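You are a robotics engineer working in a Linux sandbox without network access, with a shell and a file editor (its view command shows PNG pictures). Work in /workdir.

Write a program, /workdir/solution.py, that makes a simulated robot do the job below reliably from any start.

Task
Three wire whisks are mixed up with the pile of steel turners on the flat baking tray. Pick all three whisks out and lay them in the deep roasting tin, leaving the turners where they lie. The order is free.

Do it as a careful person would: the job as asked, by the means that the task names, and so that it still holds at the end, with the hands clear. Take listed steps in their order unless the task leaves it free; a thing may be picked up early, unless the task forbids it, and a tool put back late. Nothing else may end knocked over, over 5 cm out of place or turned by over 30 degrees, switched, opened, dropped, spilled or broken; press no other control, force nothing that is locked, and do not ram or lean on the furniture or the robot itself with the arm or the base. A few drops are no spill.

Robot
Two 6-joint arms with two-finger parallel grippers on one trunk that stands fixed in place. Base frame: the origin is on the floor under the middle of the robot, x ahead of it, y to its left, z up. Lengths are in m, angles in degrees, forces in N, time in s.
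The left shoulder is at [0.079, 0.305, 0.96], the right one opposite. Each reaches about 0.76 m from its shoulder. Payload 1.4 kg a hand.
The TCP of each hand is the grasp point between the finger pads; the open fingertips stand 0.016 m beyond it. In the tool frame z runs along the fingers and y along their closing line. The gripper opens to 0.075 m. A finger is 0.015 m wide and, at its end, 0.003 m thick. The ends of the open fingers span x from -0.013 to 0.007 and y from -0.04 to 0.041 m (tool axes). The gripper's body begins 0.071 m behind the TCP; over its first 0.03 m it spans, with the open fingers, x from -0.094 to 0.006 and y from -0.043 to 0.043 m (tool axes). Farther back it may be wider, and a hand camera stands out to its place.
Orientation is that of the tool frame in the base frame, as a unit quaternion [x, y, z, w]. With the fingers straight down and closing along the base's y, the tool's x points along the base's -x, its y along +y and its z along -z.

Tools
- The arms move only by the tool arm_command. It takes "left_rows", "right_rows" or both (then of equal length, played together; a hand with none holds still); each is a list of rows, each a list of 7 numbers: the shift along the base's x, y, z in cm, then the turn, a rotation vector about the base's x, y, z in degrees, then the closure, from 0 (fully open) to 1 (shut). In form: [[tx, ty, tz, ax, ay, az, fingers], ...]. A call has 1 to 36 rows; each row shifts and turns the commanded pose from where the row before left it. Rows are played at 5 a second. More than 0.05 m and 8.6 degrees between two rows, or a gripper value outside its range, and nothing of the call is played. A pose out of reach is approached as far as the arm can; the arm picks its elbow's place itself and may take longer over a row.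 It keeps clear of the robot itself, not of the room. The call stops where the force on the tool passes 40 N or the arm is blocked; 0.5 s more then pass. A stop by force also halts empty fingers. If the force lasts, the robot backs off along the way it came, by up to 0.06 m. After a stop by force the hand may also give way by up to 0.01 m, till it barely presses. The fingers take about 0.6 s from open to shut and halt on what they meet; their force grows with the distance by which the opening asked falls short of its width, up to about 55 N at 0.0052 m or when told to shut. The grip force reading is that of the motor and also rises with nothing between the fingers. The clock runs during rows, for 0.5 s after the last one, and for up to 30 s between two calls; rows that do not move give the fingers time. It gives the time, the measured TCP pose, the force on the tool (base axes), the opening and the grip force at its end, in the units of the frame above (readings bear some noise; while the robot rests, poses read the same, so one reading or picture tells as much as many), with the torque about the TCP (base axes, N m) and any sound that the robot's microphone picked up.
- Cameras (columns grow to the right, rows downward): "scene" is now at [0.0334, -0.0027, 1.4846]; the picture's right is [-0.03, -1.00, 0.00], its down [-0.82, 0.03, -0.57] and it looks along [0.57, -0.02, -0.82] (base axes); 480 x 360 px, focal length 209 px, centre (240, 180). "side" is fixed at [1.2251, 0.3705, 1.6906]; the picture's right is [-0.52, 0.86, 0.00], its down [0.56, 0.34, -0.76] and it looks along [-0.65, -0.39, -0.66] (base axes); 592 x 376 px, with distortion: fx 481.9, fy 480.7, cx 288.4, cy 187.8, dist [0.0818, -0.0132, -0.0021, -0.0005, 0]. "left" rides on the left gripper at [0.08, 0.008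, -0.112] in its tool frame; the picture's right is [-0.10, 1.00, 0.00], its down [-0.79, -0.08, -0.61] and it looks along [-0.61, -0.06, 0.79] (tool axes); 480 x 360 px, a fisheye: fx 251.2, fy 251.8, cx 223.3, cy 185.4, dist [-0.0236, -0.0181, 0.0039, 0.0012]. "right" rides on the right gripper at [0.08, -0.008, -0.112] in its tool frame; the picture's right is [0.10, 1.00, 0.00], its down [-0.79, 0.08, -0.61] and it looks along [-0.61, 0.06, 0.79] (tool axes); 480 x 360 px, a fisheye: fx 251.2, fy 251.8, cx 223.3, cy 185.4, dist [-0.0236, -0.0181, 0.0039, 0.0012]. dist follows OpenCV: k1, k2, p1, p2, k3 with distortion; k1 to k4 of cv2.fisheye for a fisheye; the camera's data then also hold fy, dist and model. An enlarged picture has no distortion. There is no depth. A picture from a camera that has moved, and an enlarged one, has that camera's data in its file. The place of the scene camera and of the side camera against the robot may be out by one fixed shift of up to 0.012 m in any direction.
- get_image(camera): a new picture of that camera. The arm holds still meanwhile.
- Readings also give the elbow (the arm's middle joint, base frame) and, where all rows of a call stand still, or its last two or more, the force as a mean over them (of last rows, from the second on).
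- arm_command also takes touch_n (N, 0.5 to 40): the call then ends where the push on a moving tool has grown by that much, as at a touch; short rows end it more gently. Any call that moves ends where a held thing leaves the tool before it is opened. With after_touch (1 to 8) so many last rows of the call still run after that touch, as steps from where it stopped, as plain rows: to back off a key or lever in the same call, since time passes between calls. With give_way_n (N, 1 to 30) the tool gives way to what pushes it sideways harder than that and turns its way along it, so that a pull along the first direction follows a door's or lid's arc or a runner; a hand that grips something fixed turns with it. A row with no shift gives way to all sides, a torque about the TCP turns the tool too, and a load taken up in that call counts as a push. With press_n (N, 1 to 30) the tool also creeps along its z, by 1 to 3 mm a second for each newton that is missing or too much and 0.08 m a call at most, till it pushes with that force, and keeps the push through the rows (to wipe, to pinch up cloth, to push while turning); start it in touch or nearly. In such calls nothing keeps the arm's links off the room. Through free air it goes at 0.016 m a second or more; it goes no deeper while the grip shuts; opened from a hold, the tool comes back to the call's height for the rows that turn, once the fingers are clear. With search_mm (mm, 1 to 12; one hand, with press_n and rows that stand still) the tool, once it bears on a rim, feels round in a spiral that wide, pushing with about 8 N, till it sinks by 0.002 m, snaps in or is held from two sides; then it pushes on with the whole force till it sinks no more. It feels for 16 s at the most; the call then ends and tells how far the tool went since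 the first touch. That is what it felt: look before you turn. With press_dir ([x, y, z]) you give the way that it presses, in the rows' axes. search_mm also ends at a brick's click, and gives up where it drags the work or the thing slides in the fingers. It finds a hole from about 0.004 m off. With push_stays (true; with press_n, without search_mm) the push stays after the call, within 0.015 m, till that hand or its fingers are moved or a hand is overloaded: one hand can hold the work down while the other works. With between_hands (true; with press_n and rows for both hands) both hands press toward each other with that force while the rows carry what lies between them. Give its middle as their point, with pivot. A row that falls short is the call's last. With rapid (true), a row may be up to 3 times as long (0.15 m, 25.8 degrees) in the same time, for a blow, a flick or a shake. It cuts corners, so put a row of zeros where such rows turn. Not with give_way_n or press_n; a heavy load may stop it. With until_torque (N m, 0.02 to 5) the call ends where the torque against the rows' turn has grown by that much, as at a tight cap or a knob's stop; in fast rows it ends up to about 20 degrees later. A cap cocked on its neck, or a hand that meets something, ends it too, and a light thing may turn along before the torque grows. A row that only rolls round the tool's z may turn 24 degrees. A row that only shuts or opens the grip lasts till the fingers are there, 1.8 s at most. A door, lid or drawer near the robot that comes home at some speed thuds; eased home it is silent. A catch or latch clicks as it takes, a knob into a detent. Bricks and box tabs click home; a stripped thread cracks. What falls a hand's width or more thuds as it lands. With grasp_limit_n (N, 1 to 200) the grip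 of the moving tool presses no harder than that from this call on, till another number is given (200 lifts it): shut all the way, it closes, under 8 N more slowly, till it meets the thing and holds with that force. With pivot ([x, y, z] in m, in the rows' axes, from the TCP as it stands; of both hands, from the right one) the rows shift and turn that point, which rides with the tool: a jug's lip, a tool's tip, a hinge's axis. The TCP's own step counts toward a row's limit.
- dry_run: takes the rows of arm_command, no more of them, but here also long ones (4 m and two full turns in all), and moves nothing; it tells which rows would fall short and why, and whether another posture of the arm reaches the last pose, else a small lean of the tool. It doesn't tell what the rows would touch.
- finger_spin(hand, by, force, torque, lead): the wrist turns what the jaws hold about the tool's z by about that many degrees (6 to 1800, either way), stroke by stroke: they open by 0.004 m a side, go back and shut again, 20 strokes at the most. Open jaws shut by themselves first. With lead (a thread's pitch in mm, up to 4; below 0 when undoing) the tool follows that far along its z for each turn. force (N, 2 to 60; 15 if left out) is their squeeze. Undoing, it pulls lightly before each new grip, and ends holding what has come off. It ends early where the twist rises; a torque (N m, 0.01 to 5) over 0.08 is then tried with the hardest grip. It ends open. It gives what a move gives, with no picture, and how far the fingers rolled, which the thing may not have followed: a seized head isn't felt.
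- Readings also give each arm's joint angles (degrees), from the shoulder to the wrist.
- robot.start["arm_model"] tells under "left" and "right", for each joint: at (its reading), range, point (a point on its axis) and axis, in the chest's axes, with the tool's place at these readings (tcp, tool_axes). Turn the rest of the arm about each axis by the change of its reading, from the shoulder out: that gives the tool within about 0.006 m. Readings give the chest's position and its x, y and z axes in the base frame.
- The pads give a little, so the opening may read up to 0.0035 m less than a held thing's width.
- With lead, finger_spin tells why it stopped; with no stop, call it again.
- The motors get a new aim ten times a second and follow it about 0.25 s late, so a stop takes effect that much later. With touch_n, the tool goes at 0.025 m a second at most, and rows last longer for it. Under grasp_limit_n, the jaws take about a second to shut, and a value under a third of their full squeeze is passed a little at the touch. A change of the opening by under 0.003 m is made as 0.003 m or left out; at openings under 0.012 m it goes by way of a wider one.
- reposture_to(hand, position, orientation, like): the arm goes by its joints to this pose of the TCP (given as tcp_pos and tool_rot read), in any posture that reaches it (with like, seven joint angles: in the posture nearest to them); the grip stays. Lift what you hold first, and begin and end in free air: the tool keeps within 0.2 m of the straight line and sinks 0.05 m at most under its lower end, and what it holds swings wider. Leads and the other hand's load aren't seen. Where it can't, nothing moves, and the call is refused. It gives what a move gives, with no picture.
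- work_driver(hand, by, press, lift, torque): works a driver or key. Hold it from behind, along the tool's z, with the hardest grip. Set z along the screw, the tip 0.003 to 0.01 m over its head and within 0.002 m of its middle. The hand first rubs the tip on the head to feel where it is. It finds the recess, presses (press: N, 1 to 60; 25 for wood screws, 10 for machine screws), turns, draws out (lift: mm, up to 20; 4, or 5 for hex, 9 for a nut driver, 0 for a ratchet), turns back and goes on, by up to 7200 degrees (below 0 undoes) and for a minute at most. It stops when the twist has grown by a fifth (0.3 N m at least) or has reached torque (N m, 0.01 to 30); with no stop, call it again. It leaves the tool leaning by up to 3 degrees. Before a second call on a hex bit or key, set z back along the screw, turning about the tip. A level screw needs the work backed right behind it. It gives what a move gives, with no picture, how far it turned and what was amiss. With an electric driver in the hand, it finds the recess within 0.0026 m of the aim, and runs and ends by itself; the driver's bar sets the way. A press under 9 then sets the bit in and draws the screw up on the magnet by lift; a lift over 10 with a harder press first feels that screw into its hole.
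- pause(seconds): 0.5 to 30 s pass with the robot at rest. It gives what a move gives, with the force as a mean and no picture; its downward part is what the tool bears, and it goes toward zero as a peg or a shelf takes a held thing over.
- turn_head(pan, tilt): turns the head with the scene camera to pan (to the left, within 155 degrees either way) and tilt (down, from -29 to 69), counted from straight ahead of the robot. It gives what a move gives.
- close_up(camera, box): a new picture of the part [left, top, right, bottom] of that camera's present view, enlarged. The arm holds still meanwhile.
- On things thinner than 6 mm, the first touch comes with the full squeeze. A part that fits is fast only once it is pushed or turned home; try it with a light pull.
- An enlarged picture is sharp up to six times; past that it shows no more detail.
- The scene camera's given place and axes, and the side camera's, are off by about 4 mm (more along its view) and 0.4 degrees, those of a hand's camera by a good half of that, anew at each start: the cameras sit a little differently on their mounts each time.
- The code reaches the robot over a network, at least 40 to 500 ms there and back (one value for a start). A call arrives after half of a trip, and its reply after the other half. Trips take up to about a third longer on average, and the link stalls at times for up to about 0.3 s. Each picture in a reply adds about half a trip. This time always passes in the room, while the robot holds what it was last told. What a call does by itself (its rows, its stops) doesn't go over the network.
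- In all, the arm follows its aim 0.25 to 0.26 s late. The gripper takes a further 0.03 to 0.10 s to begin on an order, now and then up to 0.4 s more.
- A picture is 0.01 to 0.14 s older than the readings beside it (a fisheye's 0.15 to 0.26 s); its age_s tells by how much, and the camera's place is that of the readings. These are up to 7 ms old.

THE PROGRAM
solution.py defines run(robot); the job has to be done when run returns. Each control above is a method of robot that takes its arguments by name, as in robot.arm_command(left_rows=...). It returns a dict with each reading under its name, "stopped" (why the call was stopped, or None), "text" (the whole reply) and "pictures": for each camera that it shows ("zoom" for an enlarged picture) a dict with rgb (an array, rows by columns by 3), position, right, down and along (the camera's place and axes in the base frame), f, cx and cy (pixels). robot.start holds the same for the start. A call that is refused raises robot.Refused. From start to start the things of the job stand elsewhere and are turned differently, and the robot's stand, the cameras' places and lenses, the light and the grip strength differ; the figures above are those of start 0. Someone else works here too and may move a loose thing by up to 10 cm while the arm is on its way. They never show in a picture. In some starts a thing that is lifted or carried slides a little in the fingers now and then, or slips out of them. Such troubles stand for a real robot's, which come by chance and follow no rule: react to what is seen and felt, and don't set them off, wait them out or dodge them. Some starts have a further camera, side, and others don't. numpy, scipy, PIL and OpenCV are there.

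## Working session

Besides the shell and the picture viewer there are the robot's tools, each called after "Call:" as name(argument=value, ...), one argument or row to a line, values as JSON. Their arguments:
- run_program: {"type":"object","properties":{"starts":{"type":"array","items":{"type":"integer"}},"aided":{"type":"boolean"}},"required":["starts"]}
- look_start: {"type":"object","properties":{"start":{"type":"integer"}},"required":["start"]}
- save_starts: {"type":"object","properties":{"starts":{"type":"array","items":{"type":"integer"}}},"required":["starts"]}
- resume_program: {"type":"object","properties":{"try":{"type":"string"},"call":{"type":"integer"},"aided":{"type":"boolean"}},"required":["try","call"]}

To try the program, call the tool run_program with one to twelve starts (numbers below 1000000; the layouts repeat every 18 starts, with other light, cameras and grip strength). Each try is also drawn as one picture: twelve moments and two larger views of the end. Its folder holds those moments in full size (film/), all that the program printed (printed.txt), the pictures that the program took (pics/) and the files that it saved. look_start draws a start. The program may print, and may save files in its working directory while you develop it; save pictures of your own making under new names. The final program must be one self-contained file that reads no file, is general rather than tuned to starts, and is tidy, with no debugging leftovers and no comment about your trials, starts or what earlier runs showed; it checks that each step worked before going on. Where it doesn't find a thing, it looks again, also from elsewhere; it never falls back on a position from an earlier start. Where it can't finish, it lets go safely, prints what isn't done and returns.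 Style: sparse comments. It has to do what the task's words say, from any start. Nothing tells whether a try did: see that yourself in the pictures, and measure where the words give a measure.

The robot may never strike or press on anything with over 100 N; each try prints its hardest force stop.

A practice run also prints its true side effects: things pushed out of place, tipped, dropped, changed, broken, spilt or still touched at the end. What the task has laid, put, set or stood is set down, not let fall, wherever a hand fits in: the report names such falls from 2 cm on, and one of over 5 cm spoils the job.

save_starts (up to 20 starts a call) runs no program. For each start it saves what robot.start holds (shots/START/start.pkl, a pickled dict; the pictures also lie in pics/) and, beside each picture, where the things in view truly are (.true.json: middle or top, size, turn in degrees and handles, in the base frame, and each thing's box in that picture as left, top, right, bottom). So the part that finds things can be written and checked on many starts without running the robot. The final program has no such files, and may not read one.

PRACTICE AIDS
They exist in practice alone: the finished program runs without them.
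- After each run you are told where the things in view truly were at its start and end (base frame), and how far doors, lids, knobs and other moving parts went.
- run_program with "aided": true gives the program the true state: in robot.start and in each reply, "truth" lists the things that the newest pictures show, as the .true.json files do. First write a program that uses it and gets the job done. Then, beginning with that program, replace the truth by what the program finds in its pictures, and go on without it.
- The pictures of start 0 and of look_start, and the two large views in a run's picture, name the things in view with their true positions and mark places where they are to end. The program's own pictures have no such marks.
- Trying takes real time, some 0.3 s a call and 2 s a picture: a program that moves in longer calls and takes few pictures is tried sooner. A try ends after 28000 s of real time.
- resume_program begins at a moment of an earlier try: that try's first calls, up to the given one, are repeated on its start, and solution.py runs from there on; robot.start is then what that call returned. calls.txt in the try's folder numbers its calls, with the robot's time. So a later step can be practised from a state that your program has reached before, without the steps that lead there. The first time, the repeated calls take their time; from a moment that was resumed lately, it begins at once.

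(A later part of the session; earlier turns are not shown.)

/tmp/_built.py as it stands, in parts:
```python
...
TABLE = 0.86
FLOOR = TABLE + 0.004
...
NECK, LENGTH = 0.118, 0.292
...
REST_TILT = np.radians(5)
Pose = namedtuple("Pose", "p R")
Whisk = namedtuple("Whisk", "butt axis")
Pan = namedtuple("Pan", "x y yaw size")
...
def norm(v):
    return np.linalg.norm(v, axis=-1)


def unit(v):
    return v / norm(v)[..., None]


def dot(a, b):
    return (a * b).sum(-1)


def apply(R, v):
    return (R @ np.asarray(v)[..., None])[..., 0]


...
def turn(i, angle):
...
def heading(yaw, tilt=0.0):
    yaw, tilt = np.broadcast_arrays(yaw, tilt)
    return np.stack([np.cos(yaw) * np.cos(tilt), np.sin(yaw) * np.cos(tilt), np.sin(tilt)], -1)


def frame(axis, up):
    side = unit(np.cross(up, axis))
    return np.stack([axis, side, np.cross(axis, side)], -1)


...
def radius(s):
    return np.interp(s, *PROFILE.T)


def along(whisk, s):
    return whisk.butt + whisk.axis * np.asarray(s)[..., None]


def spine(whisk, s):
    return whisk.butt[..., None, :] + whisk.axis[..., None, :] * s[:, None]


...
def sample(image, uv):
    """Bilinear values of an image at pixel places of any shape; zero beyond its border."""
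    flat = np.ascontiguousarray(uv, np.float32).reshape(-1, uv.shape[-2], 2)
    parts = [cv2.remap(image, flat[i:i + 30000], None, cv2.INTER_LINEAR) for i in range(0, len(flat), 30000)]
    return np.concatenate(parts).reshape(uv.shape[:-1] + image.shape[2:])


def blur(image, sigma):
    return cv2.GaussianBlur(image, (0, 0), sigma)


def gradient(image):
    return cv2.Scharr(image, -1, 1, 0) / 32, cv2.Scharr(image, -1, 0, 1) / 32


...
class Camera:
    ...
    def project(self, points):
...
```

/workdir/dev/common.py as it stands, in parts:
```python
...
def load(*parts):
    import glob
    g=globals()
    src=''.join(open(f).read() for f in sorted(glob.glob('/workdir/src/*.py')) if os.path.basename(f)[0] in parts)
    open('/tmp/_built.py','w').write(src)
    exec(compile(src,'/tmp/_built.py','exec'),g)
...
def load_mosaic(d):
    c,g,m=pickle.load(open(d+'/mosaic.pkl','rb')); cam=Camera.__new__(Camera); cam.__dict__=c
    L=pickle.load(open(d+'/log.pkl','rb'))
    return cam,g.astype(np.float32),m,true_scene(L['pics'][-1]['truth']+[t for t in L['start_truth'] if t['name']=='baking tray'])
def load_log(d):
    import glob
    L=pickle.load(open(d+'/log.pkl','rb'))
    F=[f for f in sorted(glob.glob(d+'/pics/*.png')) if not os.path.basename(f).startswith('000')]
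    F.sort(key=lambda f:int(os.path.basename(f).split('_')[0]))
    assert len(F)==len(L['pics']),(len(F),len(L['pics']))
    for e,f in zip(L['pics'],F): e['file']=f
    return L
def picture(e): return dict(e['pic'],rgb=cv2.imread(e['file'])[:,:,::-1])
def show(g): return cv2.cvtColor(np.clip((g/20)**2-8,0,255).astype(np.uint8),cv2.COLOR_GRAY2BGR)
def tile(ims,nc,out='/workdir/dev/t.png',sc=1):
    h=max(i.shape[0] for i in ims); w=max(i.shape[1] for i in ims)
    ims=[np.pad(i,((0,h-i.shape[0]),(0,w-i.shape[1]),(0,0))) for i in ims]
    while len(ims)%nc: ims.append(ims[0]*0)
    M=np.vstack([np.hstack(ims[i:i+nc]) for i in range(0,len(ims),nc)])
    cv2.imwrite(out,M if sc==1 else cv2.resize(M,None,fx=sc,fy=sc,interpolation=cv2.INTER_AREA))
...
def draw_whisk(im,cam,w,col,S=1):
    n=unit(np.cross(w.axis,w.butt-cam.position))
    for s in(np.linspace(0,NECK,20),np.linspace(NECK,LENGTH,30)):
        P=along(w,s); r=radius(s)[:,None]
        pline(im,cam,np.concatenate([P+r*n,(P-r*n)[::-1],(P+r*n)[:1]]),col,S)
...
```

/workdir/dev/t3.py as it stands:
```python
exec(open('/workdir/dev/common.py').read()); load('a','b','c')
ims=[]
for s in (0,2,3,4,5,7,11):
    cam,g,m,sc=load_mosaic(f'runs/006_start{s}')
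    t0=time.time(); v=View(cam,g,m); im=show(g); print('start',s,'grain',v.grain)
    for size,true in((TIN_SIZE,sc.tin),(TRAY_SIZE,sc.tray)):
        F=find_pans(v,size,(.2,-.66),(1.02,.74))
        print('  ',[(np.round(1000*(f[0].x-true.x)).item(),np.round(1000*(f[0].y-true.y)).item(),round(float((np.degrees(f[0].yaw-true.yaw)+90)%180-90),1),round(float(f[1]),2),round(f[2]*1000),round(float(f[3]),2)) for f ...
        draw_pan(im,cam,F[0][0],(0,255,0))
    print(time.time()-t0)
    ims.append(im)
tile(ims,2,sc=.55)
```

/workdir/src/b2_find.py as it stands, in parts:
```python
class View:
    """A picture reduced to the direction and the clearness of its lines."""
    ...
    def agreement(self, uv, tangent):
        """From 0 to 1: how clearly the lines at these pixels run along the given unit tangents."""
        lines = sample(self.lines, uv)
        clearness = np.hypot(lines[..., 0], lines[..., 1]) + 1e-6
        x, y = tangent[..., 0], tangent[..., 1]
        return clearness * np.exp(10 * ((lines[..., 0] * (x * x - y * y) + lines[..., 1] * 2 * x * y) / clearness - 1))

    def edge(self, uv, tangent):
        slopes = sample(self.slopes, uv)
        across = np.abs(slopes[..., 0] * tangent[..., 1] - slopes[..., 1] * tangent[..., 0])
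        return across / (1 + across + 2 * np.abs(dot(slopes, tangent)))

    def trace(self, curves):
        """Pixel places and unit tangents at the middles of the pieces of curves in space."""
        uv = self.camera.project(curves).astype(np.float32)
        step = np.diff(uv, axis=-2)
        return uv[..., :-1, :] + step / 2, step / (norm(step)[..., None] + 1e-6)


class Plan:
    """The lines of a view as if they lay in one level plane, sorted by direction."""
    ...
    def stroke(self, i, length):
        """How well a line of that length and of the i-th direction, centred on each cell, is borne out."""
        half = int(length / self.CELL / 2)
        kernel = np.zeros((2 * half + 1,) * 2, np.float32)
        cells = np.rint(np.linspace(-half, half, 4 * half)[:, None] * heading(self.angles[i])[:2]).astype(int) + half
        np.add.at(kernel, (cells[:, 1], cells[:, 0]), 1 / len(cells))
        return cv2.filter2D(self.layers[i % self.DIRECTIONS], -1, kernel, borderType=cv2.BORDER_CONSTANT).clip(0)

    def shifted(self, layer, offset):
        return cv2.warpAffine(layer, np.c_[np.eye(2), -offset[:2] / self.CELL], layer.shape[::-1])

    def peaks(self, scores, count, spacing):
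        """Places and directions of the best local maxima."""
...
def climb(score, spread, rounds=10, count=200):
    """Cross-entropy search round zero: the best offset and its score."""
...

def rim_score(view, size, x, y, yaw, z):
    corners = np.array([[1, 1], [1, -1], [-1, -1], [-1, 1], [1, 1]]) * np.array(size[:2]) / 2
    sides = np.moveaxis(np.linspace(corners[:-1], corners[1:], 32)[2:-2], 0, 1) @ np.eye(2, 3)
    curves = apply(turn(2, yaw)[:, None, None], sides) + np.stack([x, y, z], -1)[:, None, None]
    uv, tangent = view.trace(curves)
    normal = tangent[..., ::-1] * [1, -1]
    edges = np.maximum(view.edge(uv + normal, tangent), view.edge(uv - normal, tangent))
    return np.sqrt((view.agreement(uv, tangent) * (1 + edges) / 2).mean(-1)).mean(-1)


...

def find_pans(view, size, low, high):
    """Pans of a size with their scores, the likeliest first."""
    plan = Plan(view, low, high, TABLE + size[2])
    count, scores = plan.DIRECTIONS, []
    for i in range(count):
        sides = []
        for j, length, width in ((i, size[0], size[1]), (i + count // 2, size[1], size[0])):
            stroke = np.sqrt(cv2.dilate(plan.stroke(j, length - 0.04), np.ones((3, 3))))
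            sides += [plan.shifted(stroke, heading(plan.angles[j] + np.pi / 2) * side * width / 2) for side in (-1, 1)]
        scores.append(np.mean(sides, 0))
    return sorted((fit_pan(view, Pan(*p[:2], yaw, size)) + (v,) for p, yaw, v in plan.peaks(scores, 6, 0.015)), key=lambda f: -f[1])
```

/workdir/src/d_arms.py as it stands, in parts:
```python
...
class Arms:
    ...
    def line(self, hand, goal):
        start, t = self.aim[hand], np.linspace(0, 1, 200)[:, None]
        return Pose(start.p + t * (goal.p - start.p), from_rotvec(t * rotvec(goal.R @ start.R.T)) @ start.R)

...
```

```bash
cd /workdir && python3 - <<'E'
s=open('src/b2_find.py').read()
a=s.index('def rim_score'); b=s.index('def find_pans')
s=s[:a]+'''def pan_score(view, size, x, y, yaw, lift):
    """Lines along the rim and the foot of each wall, and none just above the rim."""
    corners = np.array([[1, 1, 0], [1, -1, 0], [-1, -1, 0], [-1, 1, 0], [1, 1, 0]]) * size / 2
    sides = np.moveaxis(np.linspace(corners[:-1], corners[1:], 26)[2:-2], 0, 1)
    curves = apply(turn(2, yaw)[:, None, None], sides) + np.stack([x, y, TABLE + lift], -1)[:, None, None]
    rim, foot, above = (view.agreement(*view.trace(curves + height * Z)).mean(-1)
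                        for height in (size[2] - 0.001, 0.003, size[2] + 0.016))
    return (0.7 * np.sqrt(rim) + 0.3 * np.sqrt(foot) - 0.15 * above).mean(-1) - 0.01 * (lift / 0.012)**2


def fit_pan(view, guess):
    start = np.array([*guess[:3], 0])
    offset, score = climb(lambda d: pan_score(view, guess.size, *(start + d).T), [0.008, 0.008, 0.02, 0.006], 8, 120)
    return Pan(*(start + offset)[:3], guess.size), score, offset[3]


'''+s[b:]
open('src/b2_find.py','w').write(s)
E
python3 dev/t3.py
```

```text
start 0 grain 0.09815125
   [(12.0, 0.0, -0.4, 0.95, -1, 0.95), (-143.0, 470.0, -34.0, 0.61, -15, 0.6), (-143.0, 444.0, -34.1, 0.55, -17, 0.62), (-190.0, 78.0, 57.3, 0.54, 12, 0.63)]
   [(106.0, -438.0, 31.8, 0.9, 16, 0.95), (13.0, 6.0, -0.4, 0.9, 2, 0.93), (183.0, -418.0, 31.0, 0.69, -3, 0.72), (-62.0, -39.0, 89.3, 0.65, -2, 0.66)]
2.280722141265869
start 2 grain 0.7412481
   [(0.0, -4.0, 0.3, 0.89, 3, 0.9), (-62.0, 5.0, -0.0, 0.7, 12, 0.63), (-59.0, -1.0, -0.5, 0.7, 5, 0.82), (-41.0, -74.0, -87.5, 0.65, -13, 0.62)]
   [(1.0, 3.0, -0.2, 0.87, 1, 0.89), (-43.0, -3.0, 0.3, 0.76, 11, 0.83), (63.0, -421.0, 86.2, 0.74, 36, 0.76), (0.0, -50.0, -0.2, 0.69, 1, 0.7)]
2.2341513633728027
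start 3 grain 0.1331106
   [(7.0, -3.0, -0.4, 0.93, 0, 0.97), (7.0, -3.0, -0.4, 0.93, 0, 0.81), (-25.0, -14.0, -0.1, 0.68, -9, 0.74), (-25.0, -14.0, -0.4, 0.68, -8, 0.73)]
   [(-31.0, -360.0, 11.8, 0.91, 11, 0.97), (6.0, 5.0, -0.5, 0.87, 4, 0.91), (-32.0, -374.0, 10.4, 0.72, 6, 0.73), (-120.0, 5.0, -0.9, 0.72, 5, 0.73)]
2.250091075897217
start 4 grain 0.76545775
   [(10.0, 2.0, -0.0, 0.92, -1, 0.94), (-46.0, 8.0, 0.3, 0.71, -3, 0.83), (-188.0, 344.0, 6.8, 0.59, 4, 0.61), (-264.0, 340.0, 6.9, 0.57, 13, 0.72)]
   [(190.0, -363.0, -7.3, 0.9, 3, 0.97), (11.0, 9.0, -0.2, 0.84, -1, 0.91), (-91.0, 13.0, -0.4, 0.76, -10, 0.73), (246.0, -368.0, -7.4, 0.64, 11, 0.71)]
2.2155935764312744
start 5 grain 0.55141896
   [(-4.0, -1.0, -0.1, 0.9, 4, 0.92), (-53.0, 11.0, -0.1, 0.67, 4, 0.74), (-39.0, 445.0, 15.8, 0.58, -40, 0.58), (-126.0, 440.0, 13.7, 0.54, 10, 0.63)]
   [(30.0, -433.0, -14.2, 0.89, 15, 0.96), (-7.0, 5.0, -0.8, 0.88, 7, 0.92), (-99.0, 6.0, 1.1, 0.73, 0, 0.75), (26.0, -49.0, 87.7, 0.66, 13, 0.66)]
2.1686012744903564
start 7 grain 0.11647281
   [(4.0, -4.0, -0.7, 0.93, 2, 0.96), (-51.0, -17.0, -0.3, 0.71, 0, 0.85), (-242.0, 366.0, -13.1, 0.62, 12, 0.66), (110.0, 29.0, -0.8, 0.59, 2, 0.63)]
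   [(-1.0, 5.0, -0.2, 0.91, -1, 0.95), (165.0, -368.0, 12.9, 0.91, 5, 0.97), (-95.0, 11.0, 0.5, 0.74, -10, 0.71), (51.0, -34.0, -83.1, 0.7, -6, 0.71)]
2.157777786254883
start 11 grain 0.7973121
   [(7.0, -4.0, -1.5, 0.89, 3, 0.92), (2.0, 41.0, -2.9, 0.76, 8, 0.8), (-39.0, -4.0, -3.1, 0.76, 3, 0.84), (-43.0, 41.0, -3.0, 0.65, 7, 0.77)]
   [(15.0, 2.0, -0.2, 0.82, 1, 0.86), (1.0, -399.0, -87.1, 0.77, 33, 0.84), (16.0, -48.0, -0.2, 0.69, -1, 0.72), (36.0, -406.0, -87.1, 0.68, 8, 0.88)]
2.1524271965026855
```

```bash
cd /workdir && python3 - <<'E'
s=open('src/b2_find.py').read()
s=s.replace('''    rim, foot, above = (view.agreement(*view.trace(curves + height * Z)).mean(-1)
                        for height in (size[2] - 0.001, 0.003, size[2] + 0.016))
    return (0.7 * np.sqrt(rim) + 0.3 * np.sqrt(foot) - 0.15 * above).mean(-1) - 0.01 * (lift / 0.012)**2
''','''    uv, tangent = view.trace(curves + (size[2] - 0.001) * Z)
    edges = np.maximum(*(view.edge(uv + tangent[..., ::-1] * [side, -side], tangent) for side in (-1, 1)))
    rim = (view.agreement(uv, tangent) * (1 + edges) / 2).mean(-1)
    foot, above = (view.agreement(*view.trace(curves + height * Z)).mean(-1) for height in (0.003, size[2] + 0.016))
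    return (0.7 * np.sqrt(rim) + 0.3 * np.sqrt(foot) - 0.1 * above).mean(-1) - 0.01 * (lift / 0.012)**2
''')
open('src/b2_find.py','w').write(s)
E
cat > src/b3_whisk.py <<'E'
def whisk_cues(view, whisk):
    """How well each part of a whisk shows at these poses; parts out of sight count for nothing."""
    across = unit(np.cross(whisk.axis, whisk.butt - view.camera.position))[:, None, None]

    def curves(s, offsets):
        return view.trace(spine(whisk, s)[:, None] + offsets[..., None] * across)

    def mean(values, uv, neutral):
        return neutral + (values - neutral * sample(view.usable, uv)).mean((1, 2))

    def lengthwise(s, offsets, neutral):
        uv, tangent = curves(s, offsets)
        return mean(view.agreement(uv, tangent), uv, neutral)

    def flanks(s, width):
        uv, tangent = curves(s, np.outer([-1, 1], width))
        normal = tangent[..., ::-1] * np.float32([1, -1])
        return uv, tangent, normal * np.sign(dot(normal, uv - uv[:, ::-1]))[..., None]

    def crosswise(s, width):
        uv, tangent = view.trace(along(whisk, s)[:, None, None] + np.linspace(-width, width, 7)[:, None] * across)
        return mean(view.edge(uv, tangent), uv, 0.2)

    cues = {}
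    s = np.linspace(0.004, NECK - 0.002, 21)
    cues["stripes"] = lengthwise(s, np.outer(np.linspace(-0.8, 0.8, 5), radius(s)), 0.5)
    uv, tangent, out = flanks(s, radius(s))
    cues["outline"] = mean(view.edge(uv, tangent), uv, 0.3)
    cues["halo"] = np.mean([mean(view.edge(uv + d * out, tangent), uv + d * out, 0.15) for d in (3, 5, 7)], 0)
    s = np.linspace(0.128, 0.238, 17)
    fan = np.interp(s, [NECK, 0.24], [0.0045, 0.03])
    cues["fan"] = lengthwise(s, np.outer(np.linspace(-0.95, 0.95, 8), fan), 0.35)
    uv, tangent, out = flanks(s, fan)
    cues["fan_outline"] = mean(np.maximum(view.edge(uv, tangent), view.edge(uv - 2 * out, tangent)), uv, 0.3)
    cues["fan_halo"] = np.mean([mean(view.edge(uv + d * out, tangent), uv + d * out, 0.15) for d in (4, 6, 8)], 0)
    s = np.linspace(0.243, 0.29, 9)
    uv, tangent, out = flanks(s, radius(s) - 0.001)
    cues["head"] = mean(view.agreement(uv, tangent), uv, 0.3)
    s = np.linspace(-0.016, -0.006, 3)
    cues["beyond"] = lengthwise(s, np.outer([-1, -0.5, 0, 0.5, 1], np.full(3, 0.01)), 0.2)
    cues["butt"] = crosswise(0.0, 0.006)
    cues["neck"] = crosswise(NECK, 0.007)
    return cues


WEIGHTS = dict(stripes=0.5, outline=1.0, halo=-0.8, fan=0.8, fan_outline=0.4, fan_halo=-0.4, head=0.25, beyond=-0.15, butt=0.1, neck=0.1)


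def whisk_score(view, whisk):
    return sum(WEIGHTS[name] * value for name, value in whisk_cues(view, whisk).items())


def fit_whisk(view, guess, up, spread, trust):
    """Refine a whisk; the five offsets are along it, across it, up, and its swing and tilt."""
    axes = frame(guess.axis, up)

    def moved(d):
        axis = unit(np.insert(d[..., 3:], 0, 1, -1) @ axes.T)
        return Whisk(along(guess, 0.1) + d[..., :3] @ axes.T - 0.1 * axis, axis)

    offset, score = climb(lambda d: whisk_score(view, moved(d)) - 0.01 * ((d / trust)**2).sum(1), spread, 12, 200)
    return moved(offset), score


def whisk_candidates(view, low, high, count):
    """Places where lines fan out from the end of a band of parallel ones."""
    plan = Plan(view, low, high, FLOOR + 0.026)
    n = len(plan.angles)
    strokes = [plan.stroke(i, 0.1) for i in range(plan.DIRECTIONS)] * 2
    rays = [plan.shifted(stroke, 0.085 * heading(a)) for stroke, a in zip(strokes, plan.angles)]
    scores = []
    for i, a in enumerate(plan.angles):
        handle = blur(plan.shifted(strokes[i], -0.04 * heading(a)), 1.2)
        sides = [sum(rays[(i + side * j) % n] for j in (2, 3, 4)) / 3 for side in (-1, 1)]
        scores.append(handle * np.sqrt(sides[0] * sides[1]))
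    return [(Whisk(p - 0.097 * heading(yaw, REST_TILT), heading(yaw, REST_TILT)), v) for p, yaw, v in plan.peaks(scores, count, 0.02)]

E
cat > dev/t4.py <<'E'
exec(open('/workdir/dev/common.py').read()); load('a','b','c')
ims=[]
for s in (0,2,3,4,5,7,11):
    cam,g,m,sc=load_mosaic(f'runs/006_start{s}')
    t0=time.time(); v=View(cam,g,m); im=show(g); print('start',s,'tin',(1000*(np.array(fit_pan(v,sc.tin)[0][:2])-sc.tin[:2])).round(),round(fit_pan(v,sc.tin)[2]*1000))
    for w,c in whisk_candidates(v,(.2,-.66),(1.02,.74),6):
        f,score=fit_whisk(v,w,Z,[.012,.005,.004,.04,.04],[.05,.03,.005,.2,.05])
        t=min(sc.whisks,key=lambda t:norm(along(t,.146)-along(f,.146)))
        cues=whisk_cues(v,Whisk(f.butt[None],f.axis[None]))
        print('  %.2f %.2f'%(c,score),((along(f,.146)-along(t,.146))*1000).round(),'yaw %.1f'%((np.degrees(np.arctan2(f.axis[1],f.axis[0])-np.arctan2(t.axis[1],t.axis[0]))+90)%180-90),'tilt %.1f'%np.degrees(np.arcsin(f.axis[2])),' '.join('%2d'%(x[0]*100) for x in cues.values()))
        draw_whisk(im,cam,f,(0,255,0) if score>1.3 else (0,0,255))
    print(time.time()-t0)
    c=cam.project(np.array([sc.tray.x,sc.tray.y,.88])).astype(int)
    ims.append(im[max(c[1]-220,0):c[1]+220,max(c[0]-240,0):c[0]+240])
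print(list(cues))
tile(ims,4)
E
python3 dev/t4.py
```

```text
start 0 tin [10.  2.] 0
  0.70 1.99 [ 4. -3.  1.] yaw 1.6 tilt 3.9 85 64 21 85 77 23 67  0  6 19
  0.67 2.01 [ 2. -2. -1.] yaw 3.0 tilt 1.8 90 65 24 78 74 22 74  0 54 31
  0.64 2.17 [ 7.  6. -4.] yaw 1.6 tilt 1.5 93 75 18 78 73 18 66  0 57 51
  0.41 1.52 [111.   4.  -4.] yaw -1.4 tilt 4.7 89 56 18 64 30 14  4  0 67  4
  0.37 1.54 [108.  -5.  -4.] yaw -8.8 tilt 3.2 95 56 18 62 33 14 14  0 33  2
  0.34 1.29 [ 211. -360.   -2.] yaw 22.2 tilt 5.8 94 36 10 55 24 11 13  0  3  6
2.18495774269104
start 2 tin [-1. -4.] 4
  0.71 1.97 [-3. -6. -2.] yaw 0.9 tilt 4.6 86 56 15 85 65 20 74  0  5 41
  0.70 2.06 [-2.  4. -5.] yaw 1.0 tilt 3.4 94 63 14 81 71 13 50  0 35 27
  0.55 1.81 [-4.  1. -2.] yaw 2.7 tilt 2.6 87 50 14 72 65 11 42  0 51 48
  0.34 1.38 [107.  10. -10.] yaw 2.0 tilt 2.1 84 45 11 59 27  7 17  0 21  5
  0.30 1.10 [ 152. -441.   -3.] yaw -10.5 tilt 5.4 71 44  9 47 24  8  1 54  3  4
  0.28 1.09 [ 153. -401.   -2.] yaw -5.7 tilt 4.6 64 46  9 47 20  8  2 44  5  6
2.1058433055877686
start 3 tin [4. 1.] 0
  0.74 2.05 [-3. -0.  1.] yaw 3.4 tilt 2.1 90 61 20 88 72 20 57  0 58 48
  0.70 1.98 [-1.  0.  1.] yaw 1.6 tilt 3.2 91 59 24 83 69 17 64  0 57 42
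  0.66 2.11 [ 3.  5. -3.] yaw 1.3 tilt 1.7 92 75 18 84 71 18 40  0 54 33
  0.45 0.87 [ 139. -489.   -8.] yaw -75.0 tilt 4.1 70 12  6 54 39 17  0 63  8  4
  0.38 1.40 [99.  1. -4.] yaw 2.8 tilt 5.2 85 48 16 59 24 10  7  0 78  4
  0.30 1.33 [  77. -323.   -4.] yaw 4.9 tilt 5.3 77 55 16 48 26 13  1  0 64  8
2.0764801502227783
start 4 tin [7. 4.] 1
  0.66 1.86 [ 2.  5. -3.] yaw 2.6 tilt 2.4 90 50 17 80 61 16 52  0 52 43
  0.65 2.02 [ 5. 11. -4.] yaw 1.7 tilt 1.7 90 66 13 76 59  9 48  0 60 35
  0.57 1.81 [2. 1. 2.] yaw 2.7 tilt 2.7 90 52 13 68 54 11 66  0 50 24
  0.35 1.31 [106.   6.  -5.] yaw 4.9 tilt 4.0 73 41 12 58 28  8 18  0 27  5
  0.33 1.36 [103.  -3.  -4.] yaw -6.4 tilt 3.0 90 41  8 56 25 11 11  0 27  3
  0.30 0.98 [ 288. -376.   -6.] yaw -2.4 tilt 3.5 81 23 10 47 17  8  0  0  9  8
1.9619114398956299
start 5 tin [-4.  0.] 7
  0.68 1.93 [-5.  3.  2.] yaw 1.6 tilt 3.3 88 53 14 82 63 15 52  0 44 54
  0.65 2.08 [ 0.  9. -3.] yaw 0.5 tilt 2.1 93 68  9 75 66 11 56  0  7 47
  0.50 1.77 [-0.  7. -5.] yaw 1.8 tilt 2.0 88 54 17 67 66 15 42  0 52 30
  0.37 1.51 [106.  11.  -8.] yaw 4.0 tilt 3.4 86 47  4 61 28  7 14  1 38  2
  0.29 1.36 [  72. -299.   -1.] yaw 71.2 tilt 6.4 92 60  9 53 24  6  2 94  1  1
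  0.29 1.36 [  51. -291.    1.] yaw 72.4 tilt 7.1 91 59  9 54 25  7  0 88  4  5
2.0181539058685303
start 7 tin [ 3. -3.] 0
  0.67 1.92 [-6. -7.  2.] yaw 1.3 tilt 4.0 90 55 23 82 71 19 61  0 46 39
  0.59 2.00 [-3. -1. -3.] yaw 1.3 tilt 2.7 86 64 20 78 78 15 51  0 49 45
  0.55 1.84 [-6. -2. -1.] yaw 1.6 tilt 5.0 87 60 22 74 71 20 31  0 48 40
  0.36 1.15 [ 270. -320.   -6.] yaw 10.9 tilt 3.4 90 38 22 54 31 23 13 10 23  4
  0.35 1.59 [99.  2. -9.] yaw 3.3 tilt 1.5 89 51 13 63 36  7 32  0 36 16
  0.32 1.40 [ 145. -514.   -1.] yaw -77.2 tilt 7.5 89 75 23 54 29  9  0 86  9  3
1.8005115985870361
start 11 tin [ 6. -3.] 4
  0.75 1.93 [12.  1. -4.] yaw 0.6 tilt 3.5 87 52 14 88 64 13 44  0 45 20
  0.67 1.96 [ 9. -3.  1.] yaw 0.4 tilt 4.0 87 58 13 77 65 11 69  0  6 28
  0.59 1.92 [15.  1. -6.] yaw 1.6 tilt 1.4 86 61 12 75 56 10 52  0 41 33
  0.31 1.20 [119.   6.  -7.] yaw 2.3 tilt 2.7 72 36 11 58 22  8 17  2 24  4
  0.29 1.19 [  79. -293.   -4.] yaw 2.1 tilt 4.0 72 53 10 50 20  6  1 58  3  1
  0.29 1.11 [  82. -384.   -0.] yaw 1.0 tilt 3.6 62 51 12 48 23 10  3 52  7  3
1.6885383129119873
['stripes', 'outline', 'halo', 'fan', 'fan_outline', 'fan_halo', 'head', 'beyond', 'butt', 'neck']
```

View /workdir/dev/t.png

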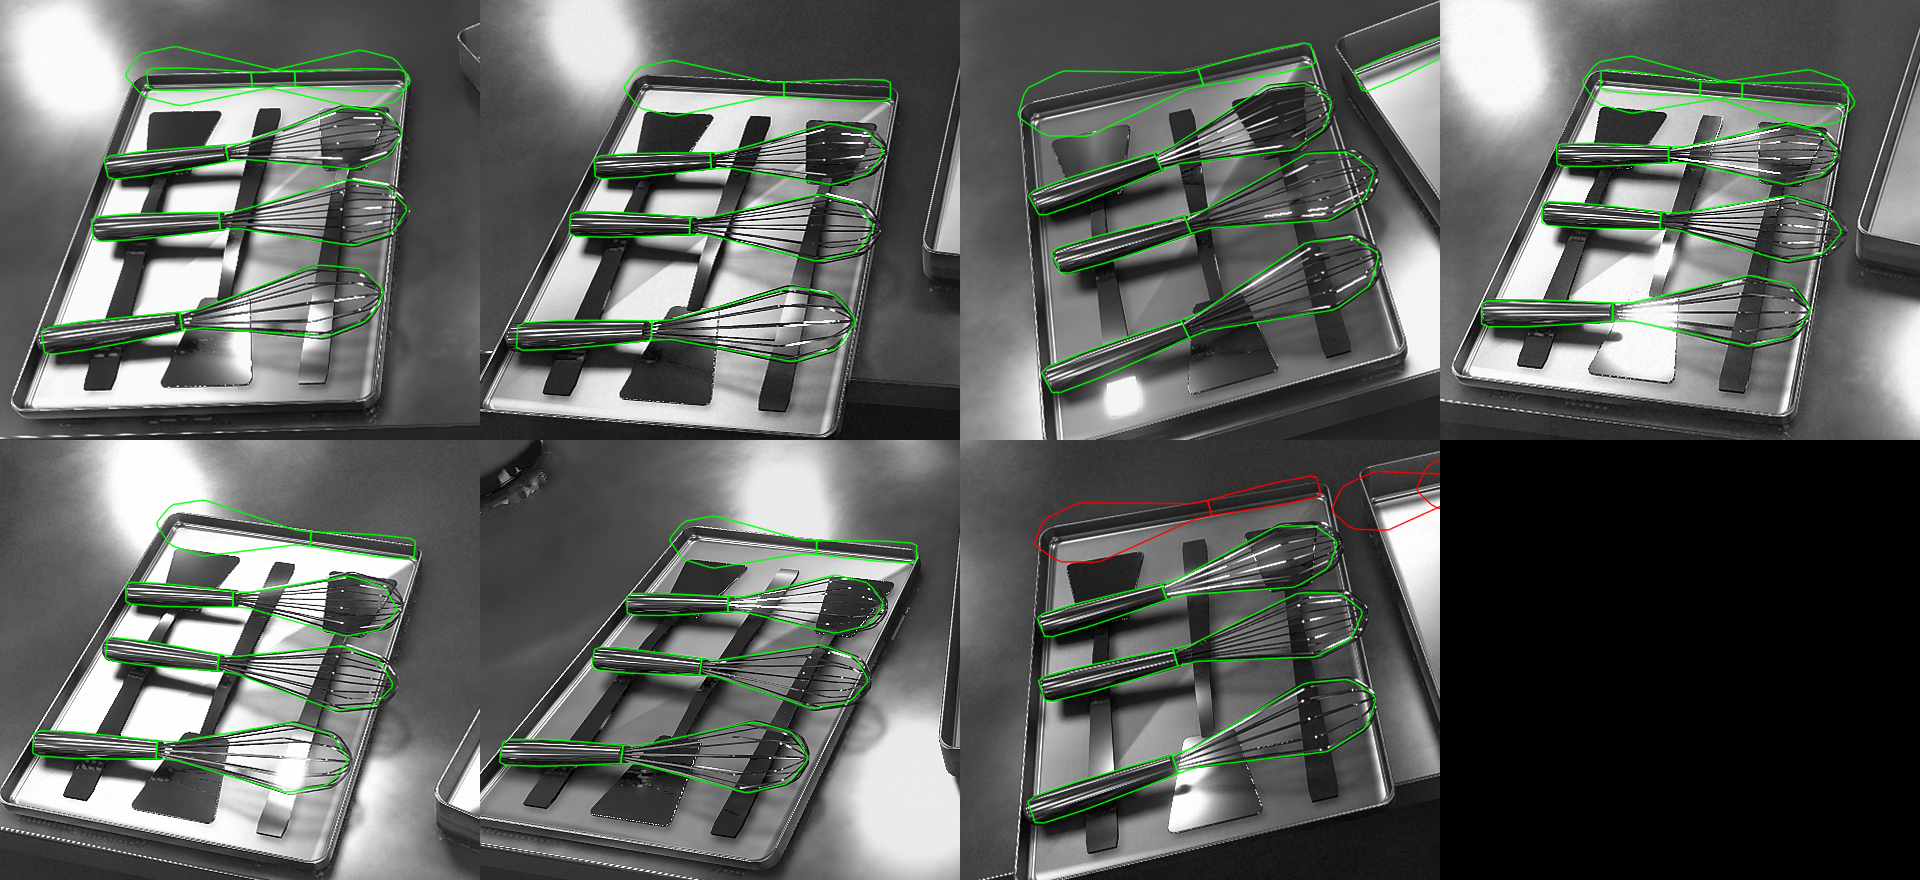

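```bash
cd /workdir && cat > dev/t2.py <<'E'
exec(open('/workdir/dev/common.py').read()); load('a','b','c')
L=load_log('runs/005_start1')
ims=[]
def crop(i,x,y,w,h,S=4):
    return cv2.resize(cv2.imread(L['pics'][i]['file'])[y:y+h,x:x+w],None,fx=S,fy=S,interpolation=cv2.INTER_CUBIC)
ims=[crop(7,160,30,110,230),crop(3,290,10,110,230),crop(3,170,0,110,230),crop(4,170,20,110,230)]
tile(ims,4)
E
python3 dev/t2.py
```

```text
(no output)
```

View /workdir/dev/t.png

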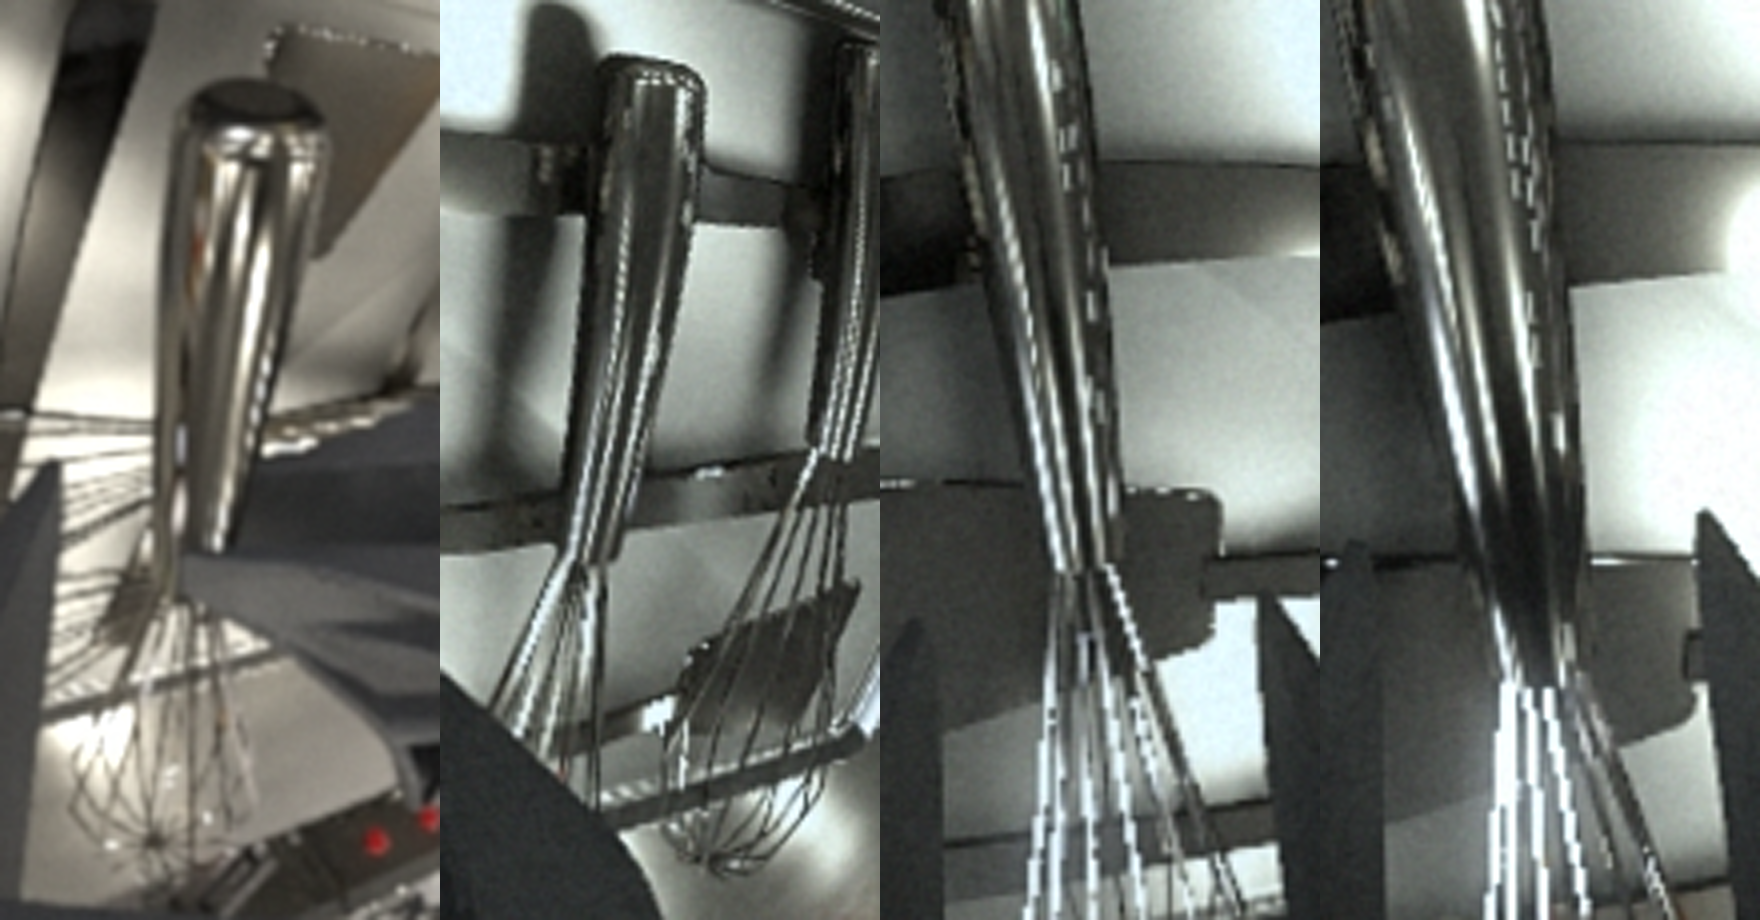

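```bash
cd /workdir && cat > dev/t2.py <<'E'
exec(open('/workdir/dev/common.py').read()); load('a','b','c')
L=load_log('runs/005_start1')
for i,e in enumerate(L['pics'][:12]):
    print(i,e['tag'],e['cam'],e['state']['t'],[(t['centre'],t['yaw'],t['tilt']) for t in e['truth'] if t['name']=='whisk'])
E
python3 dev/t2.py; head -20 runs/005_start1/printed.txt | cut -c1-200; ls runs/005_start1/film
```

```text
0 survey scene 6.7 [([0.641, 0.101, 0.895], -87.0, 7), ([0.547, 0.083, 0.9], -90.0, 3), ([0.444, 0.102, 0.896], -86.0, 3)]
1 survey scene 6.7 [([0.641, 0.101, 0.895], -87.0, 7), ([0.546, 0.082, 0.9], -90.0, 2), ([0.444, 0.102, 0.896], -86.0, 3)]
2 survey scene 6.7 [([0.641, 0.101, 0.895], -87.0, 7), ([0.547, 0.081, 0.9], -90.0, 2), ([0.444, 0.102, 0.896], -86.0, 3)]
3 hover left 19.2 [([0.641, 0.101, 0.895], -87.0, 7), ([0.546, 0.079, 0.9], -90.0, 2), ([0.444, 0.102, 0.896], -86.0, 3)]
4 around left 22.0 [([0.641, 0.101, 0.895], -87.0, 7), ([0.546, 0.079, 0.9], -90.0, 2), ([0.444, 0.102, 0.896], -86.0, 3)]
5 held left 26.9 [([0.641, 0.101, 0.895], -87.0, 7), ([0.546, 0.079, 0.9], -90.0, 2), ([0.423, 0.11, 0.981], -86.0, 0)]
6 offered left 35.9 [([0.641, 0.101, 0.895], -87.0, 7), ([0.546, 0.079, 0.9], -90.0, 2), ([0.501, 0.016, 0.99], 10.0, 81)]
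7 facing right 45.6 [([0.641, 0.101, 0.895], -87.0, 7), ([0.546, 0.079, 0.9], -90.0, 2), ([0.502, 0.017, 0.99], 10.0, 81)]
8 survey scene 66.7 [([0.652, 0.104, 0.894], -91.0, 7), ([0.542, 0.08, 0.9], -89.0, 3), ([0.533, 0.041, 0.925], 43.0, 165)]
9 survey scene 66.7 [([0.652, 0.104, 0.894], -91.0, 7), ([0.542, 0.08, 0.9], -89.0, 3), ([0.533, 0.041, 0.925], 43.0, 165)]
10 survey scene 66.7 [([0.652, 0.104, 0.894], -91.0, 7), ([0.542, 0.08, 0.9], -89.0, 3), ([0.533, 0.041, 0.925], 43.0, 165)]
11 hover left 79.3 [([0.652, 0.104, 0.894], -91.0, 7), ([0.542, 0.08, 0.9], -89.0, 3), ([0.533, 0.041, 0.925], 43.0, 165)]
t7 scene (0.542, -0.331, np.float64(-0.7853981633974483)) [([0.641, 0.101, 0.895], -87, 7), ([0.547, 0.083, 0.9], -90, 3), ([0.444, 0.102, 0.896], -86, 3)]
t19 hover seen (array([0., 0., 0.]), array([0., 0., 0.]))
t22 down left off mm [ 1.  -0.2  0.1] lag [ 0.3 -1.6  5.1] deg [-0.1 -0.1 -0.2] F [0.7, -0.9, 1.8] w 0.0501 0.1
t22 settled left off mm [ 1.  -0.2  0.1] lag [ 0.3 -1.6  5.1] deg [-0.1 -0.1 -0.2] F [0.7, -0.9, 1.8] w 0.0501 0.1
t22 around seen (array([ 0., -1., -0.]), array([0. , 0.2, 0.1]))
t25 shut left off mm [ 1.3 -0.  -0.2] lag [ 0.6 -1.4  4.8] deg [-0.1 -0.1 -0.2] F [0.4, -0.3, 1.8] w 0.0185 59.4
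t27 lifted left off mm [ -2.1   3.  -11.4] lag [ -2.1   3.  -11.4] deg [ 0.9  1.8 -0.2] F [0.5, 0.2, -2.9] w 0.0185 59.8
t27 held seen (array([ 1., -1., -4.]), array([ 0. , -0.2,  2. ]))
t36 offer left off mm [-4.   1.  -6.9] lag [-4.   1.  -6.9] deg [1.3 1.8 0.7] F [-4.1, 1.0, -0.4] w 0.0185 60.2
t36 offered seen None
t46 facing seen None
t46 SETBACK lost t: 45.6
left_tcp_pos: [0.4726, 0.0082, 0.9833]
left_tool_rot: [-0.12, 0.819, -0.557, 0.067]
left_wrist_force: [-3.1, 0.3, 0.4]
left_wrist_torque: [0.03, 0.12, 0.02]
left_grip_width: 0.0185
left_grip_force: 59.6
left_joint angles: [17.5, 28.5, 0.0, 99.7, -1.7, 38.6, 61.5]
left_elbow: [0.1991, 0.2561, 1.1919]
00_0s.png
01_17s.png
02_56s.png
03_78s.png
04_97s.png
05_129s.png
06_162s.png
07_192s.png
08_215s.png
09_255s.png
10_292s.png
11_329s.png
```

```bash
cd /workdir && cat > dev/t2.py <<'E'
exec(open('/workdir/dev/common.py').read()); load('a','b','c')
acc=[];raw=[]
S,Kk=np.meshgrid(np.arange(-.02,.32,.0002),np.arange(-.042,.042,.0002))
for s in (0,3,7,2):
    cam,g,m,sc=load_mosaic(f'runs/006_start{s}')
    v=View(cam,g,m); dz=fit_pan(v,sc.tin)[2]
    for w,c in whisk_candidates(v,(.2,-.66),(1.02,.74),3):
        t=min(sc.whisks,key=lambda t:norm(along(t,.146)-along(w,.146)))
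        w=Whisk(w.butt+Z*(along(t,.146)[2]+dz-along(w,.146)[2]),w.axis)
        f,score=fit_whisk(v,w,Z,[.012,.005,.0001,.04,.001],[.05,.03,.0001,.2,.001])
        n=unit(np.cross(f.axis,f.butt-cam.position))
        uv=cam.project(along(f,S)+Kk[...,None]*n)
        e=np.hypot(*gradient(g)); acc.append(sample(e/(e+10),uv)); raw.append(sample(g,uv))
        print(s,((along(f,.146)-along(t,.146))*1000).round(),'yaw %.1f'%((np.degrees(np.arctan2(f.axis[1],f.axis[0])-np.arctan2(t.axis[1],t.axis[0]))+90)%180-90),np.degrees(np.arcsin(t.axis[2])).round(),along(t,.146)[2])
ims=[cv2.cvtColor((np.mean(acc,0)*330).clip(0,255).astype(np.uint8),8),show(raw[0]),show(raw[4])]
for im in ims:
    s=np.linspace(0,LENGTH,300)
    for sg in(-1,1): cv2.polylines(im,[np.c_[(s+.02)/.0002,(sg*radius(s)+.042)/.0002].round().astype(np.int32)],False,(0,255,0),1)
    for x in np.arange(0,.31,.01): cv2.line(im,(int((x+.02)/.0002),0),(int((x+.02)/.0002),20 if round(x*100)%5==0 else 8),(0,255,255))
tile(ims,1)
E
python3 dev/t2.py
```

```text
0 [ 3. -4.  0.] yaw -0.3 3.0 0.896
0 [ 2.  4. -0.] yaw -0.1 7.0 0.895
0 [3. 3. 1.] yaw -1.5 3.0 0.9
3 [-2. -1. -0.] yaw -0.1 7.0 0.895
3 [-1.  2. -0.] yaw -0.1 3.0 0.896
3 [ 0.  5. -0.] yaw -1.7 2.0 0.9
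7 [-6. -2.  0.] yaw 0.3 3.0 0.896
7 [-6. -0.  1.] yaw -0.1 2.0 0.9
7 [-8. -4.  1.] yaw 1.5 7.0 0.895
2 [-8. -8.  5.] yaw 0.2 3.0 0.896
2 [-9. -1.  5.] yaw -0.1 3.0 0.9
2 [-10.  -1.   4.] yaw 0.3 7.0 0.895
```

View /workdir/dev/t.png

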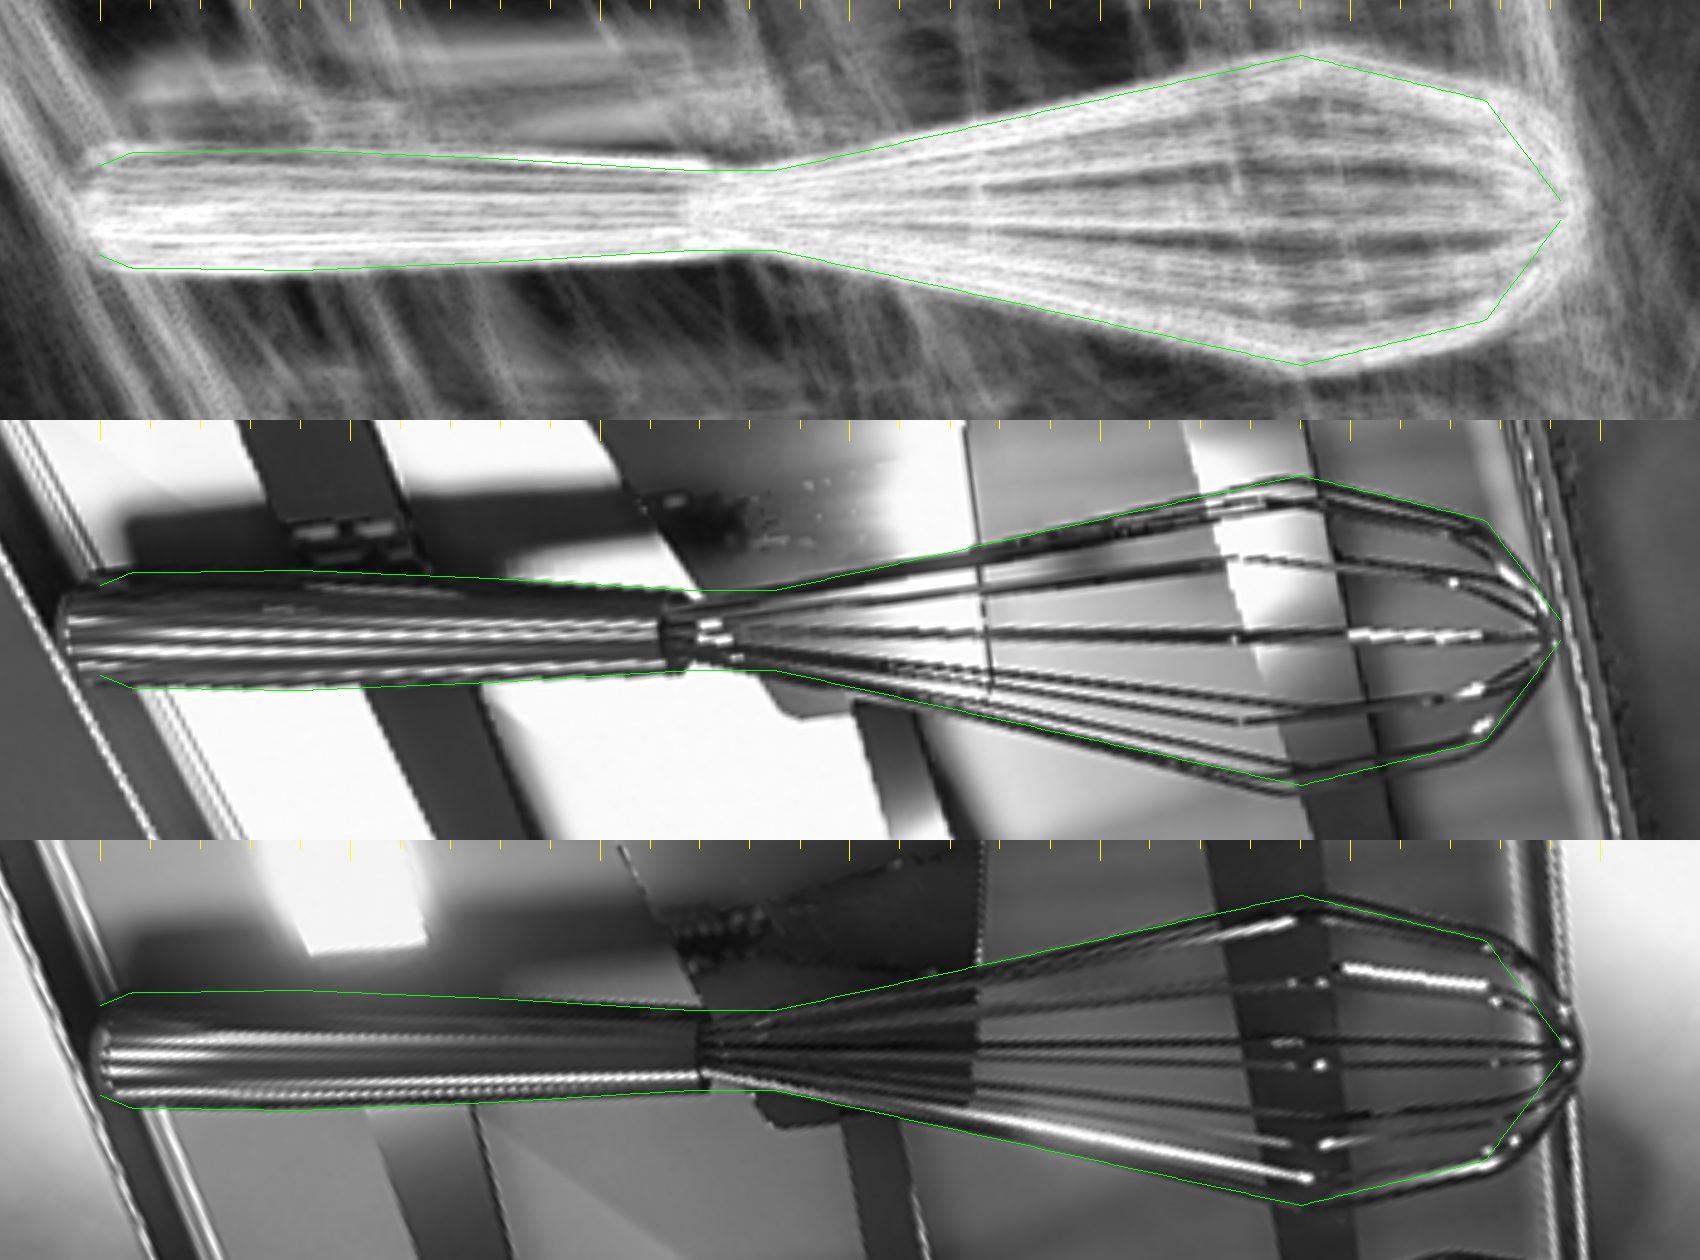

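```bash
cd /workdir && python3 - <<'E'
import json
for s in (0,3,9): print([(t['name'],t.get('size')) for t in json.load(open(f'/workdir/shots/{s}/pics/000_scene.true.json'))[:1] ] if 0 else [t for t in (lambda j:j if isinstance(j,list) else j[list(j)[0]])(json.load(open(f'/workdir/shots/{s}/pics/000_scene.true.json'))) if t['name']=='whisk'][:1])
E
cat > dev/t2.py <<'E'
exec(open('/workdir/dev/common.py').read()); load('a','b','c')
L=load_log('runs/005_start1')
ims=[]
def own_hand(cam,pose,opening,shape):
    mask=np.zeros(shape,np.uint8)
    parts=[[(x,y,z) for x in(-.094,.008) for y in(-.05,.05) for z in(-.071,-.1,-.13)]]
    for side in(-1,1):
        parts.append([(x,side*(opening/2+t),z) for z,back,front,thick in((.017,-.013,-.003,.002),(-.045,-.056,.007,.018),(-.071,-.094,.007,.026)) for x in(back,front) for t in(0,thick)])
    for part in parts:
        P=np.array(part); P=(P[:,None,None]+np.linspace(0,1,8)[:,None]*(P[None,:,None]-P[:,None,None])).reshape(-1,3)
        cv2.fillConvexPoly(mask,cv2.convexHull(cam.project(pose.p+P@pose.R.T).round().astype(np.int32)),1)
    return mask
for i in (3,5,7):
    e=L['pics'][i]; p=picture(e); cam=Camera(p); h=e['cam']; st=e['state']
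    pose=Pose(np.array(st[h+'_tcp_pos']),Rotation.from_quat(st[h+'_tool_rot']).as_matrix())
    m=own_hand(cam,pose,st[h+'_grip_width'],(360,480))
    im=cv2.resize((255*(cv2.imread(e['file'])/255)**.6).astype(np.uint8),None,fx=1.8,fy=1.8,interpolation=cv2.INTER_CUBIC)
    cs,_=cv2.findContours(cv2.resize(m,None,fx=1.8,fy=1.8),cv2.RETR_LIST,cv2.CHAIN_APPROX_NONE); cv2.drawContours(im,cs,-1,(0,255,0),1)
    ims.append(im)
tile(ims,2)
E
python3 dev/t2.py
```

```text
Traceback (most recent call last):
  File "<stdin>", line 2, in <module>
TypeError: 'float' object is not iterable
```

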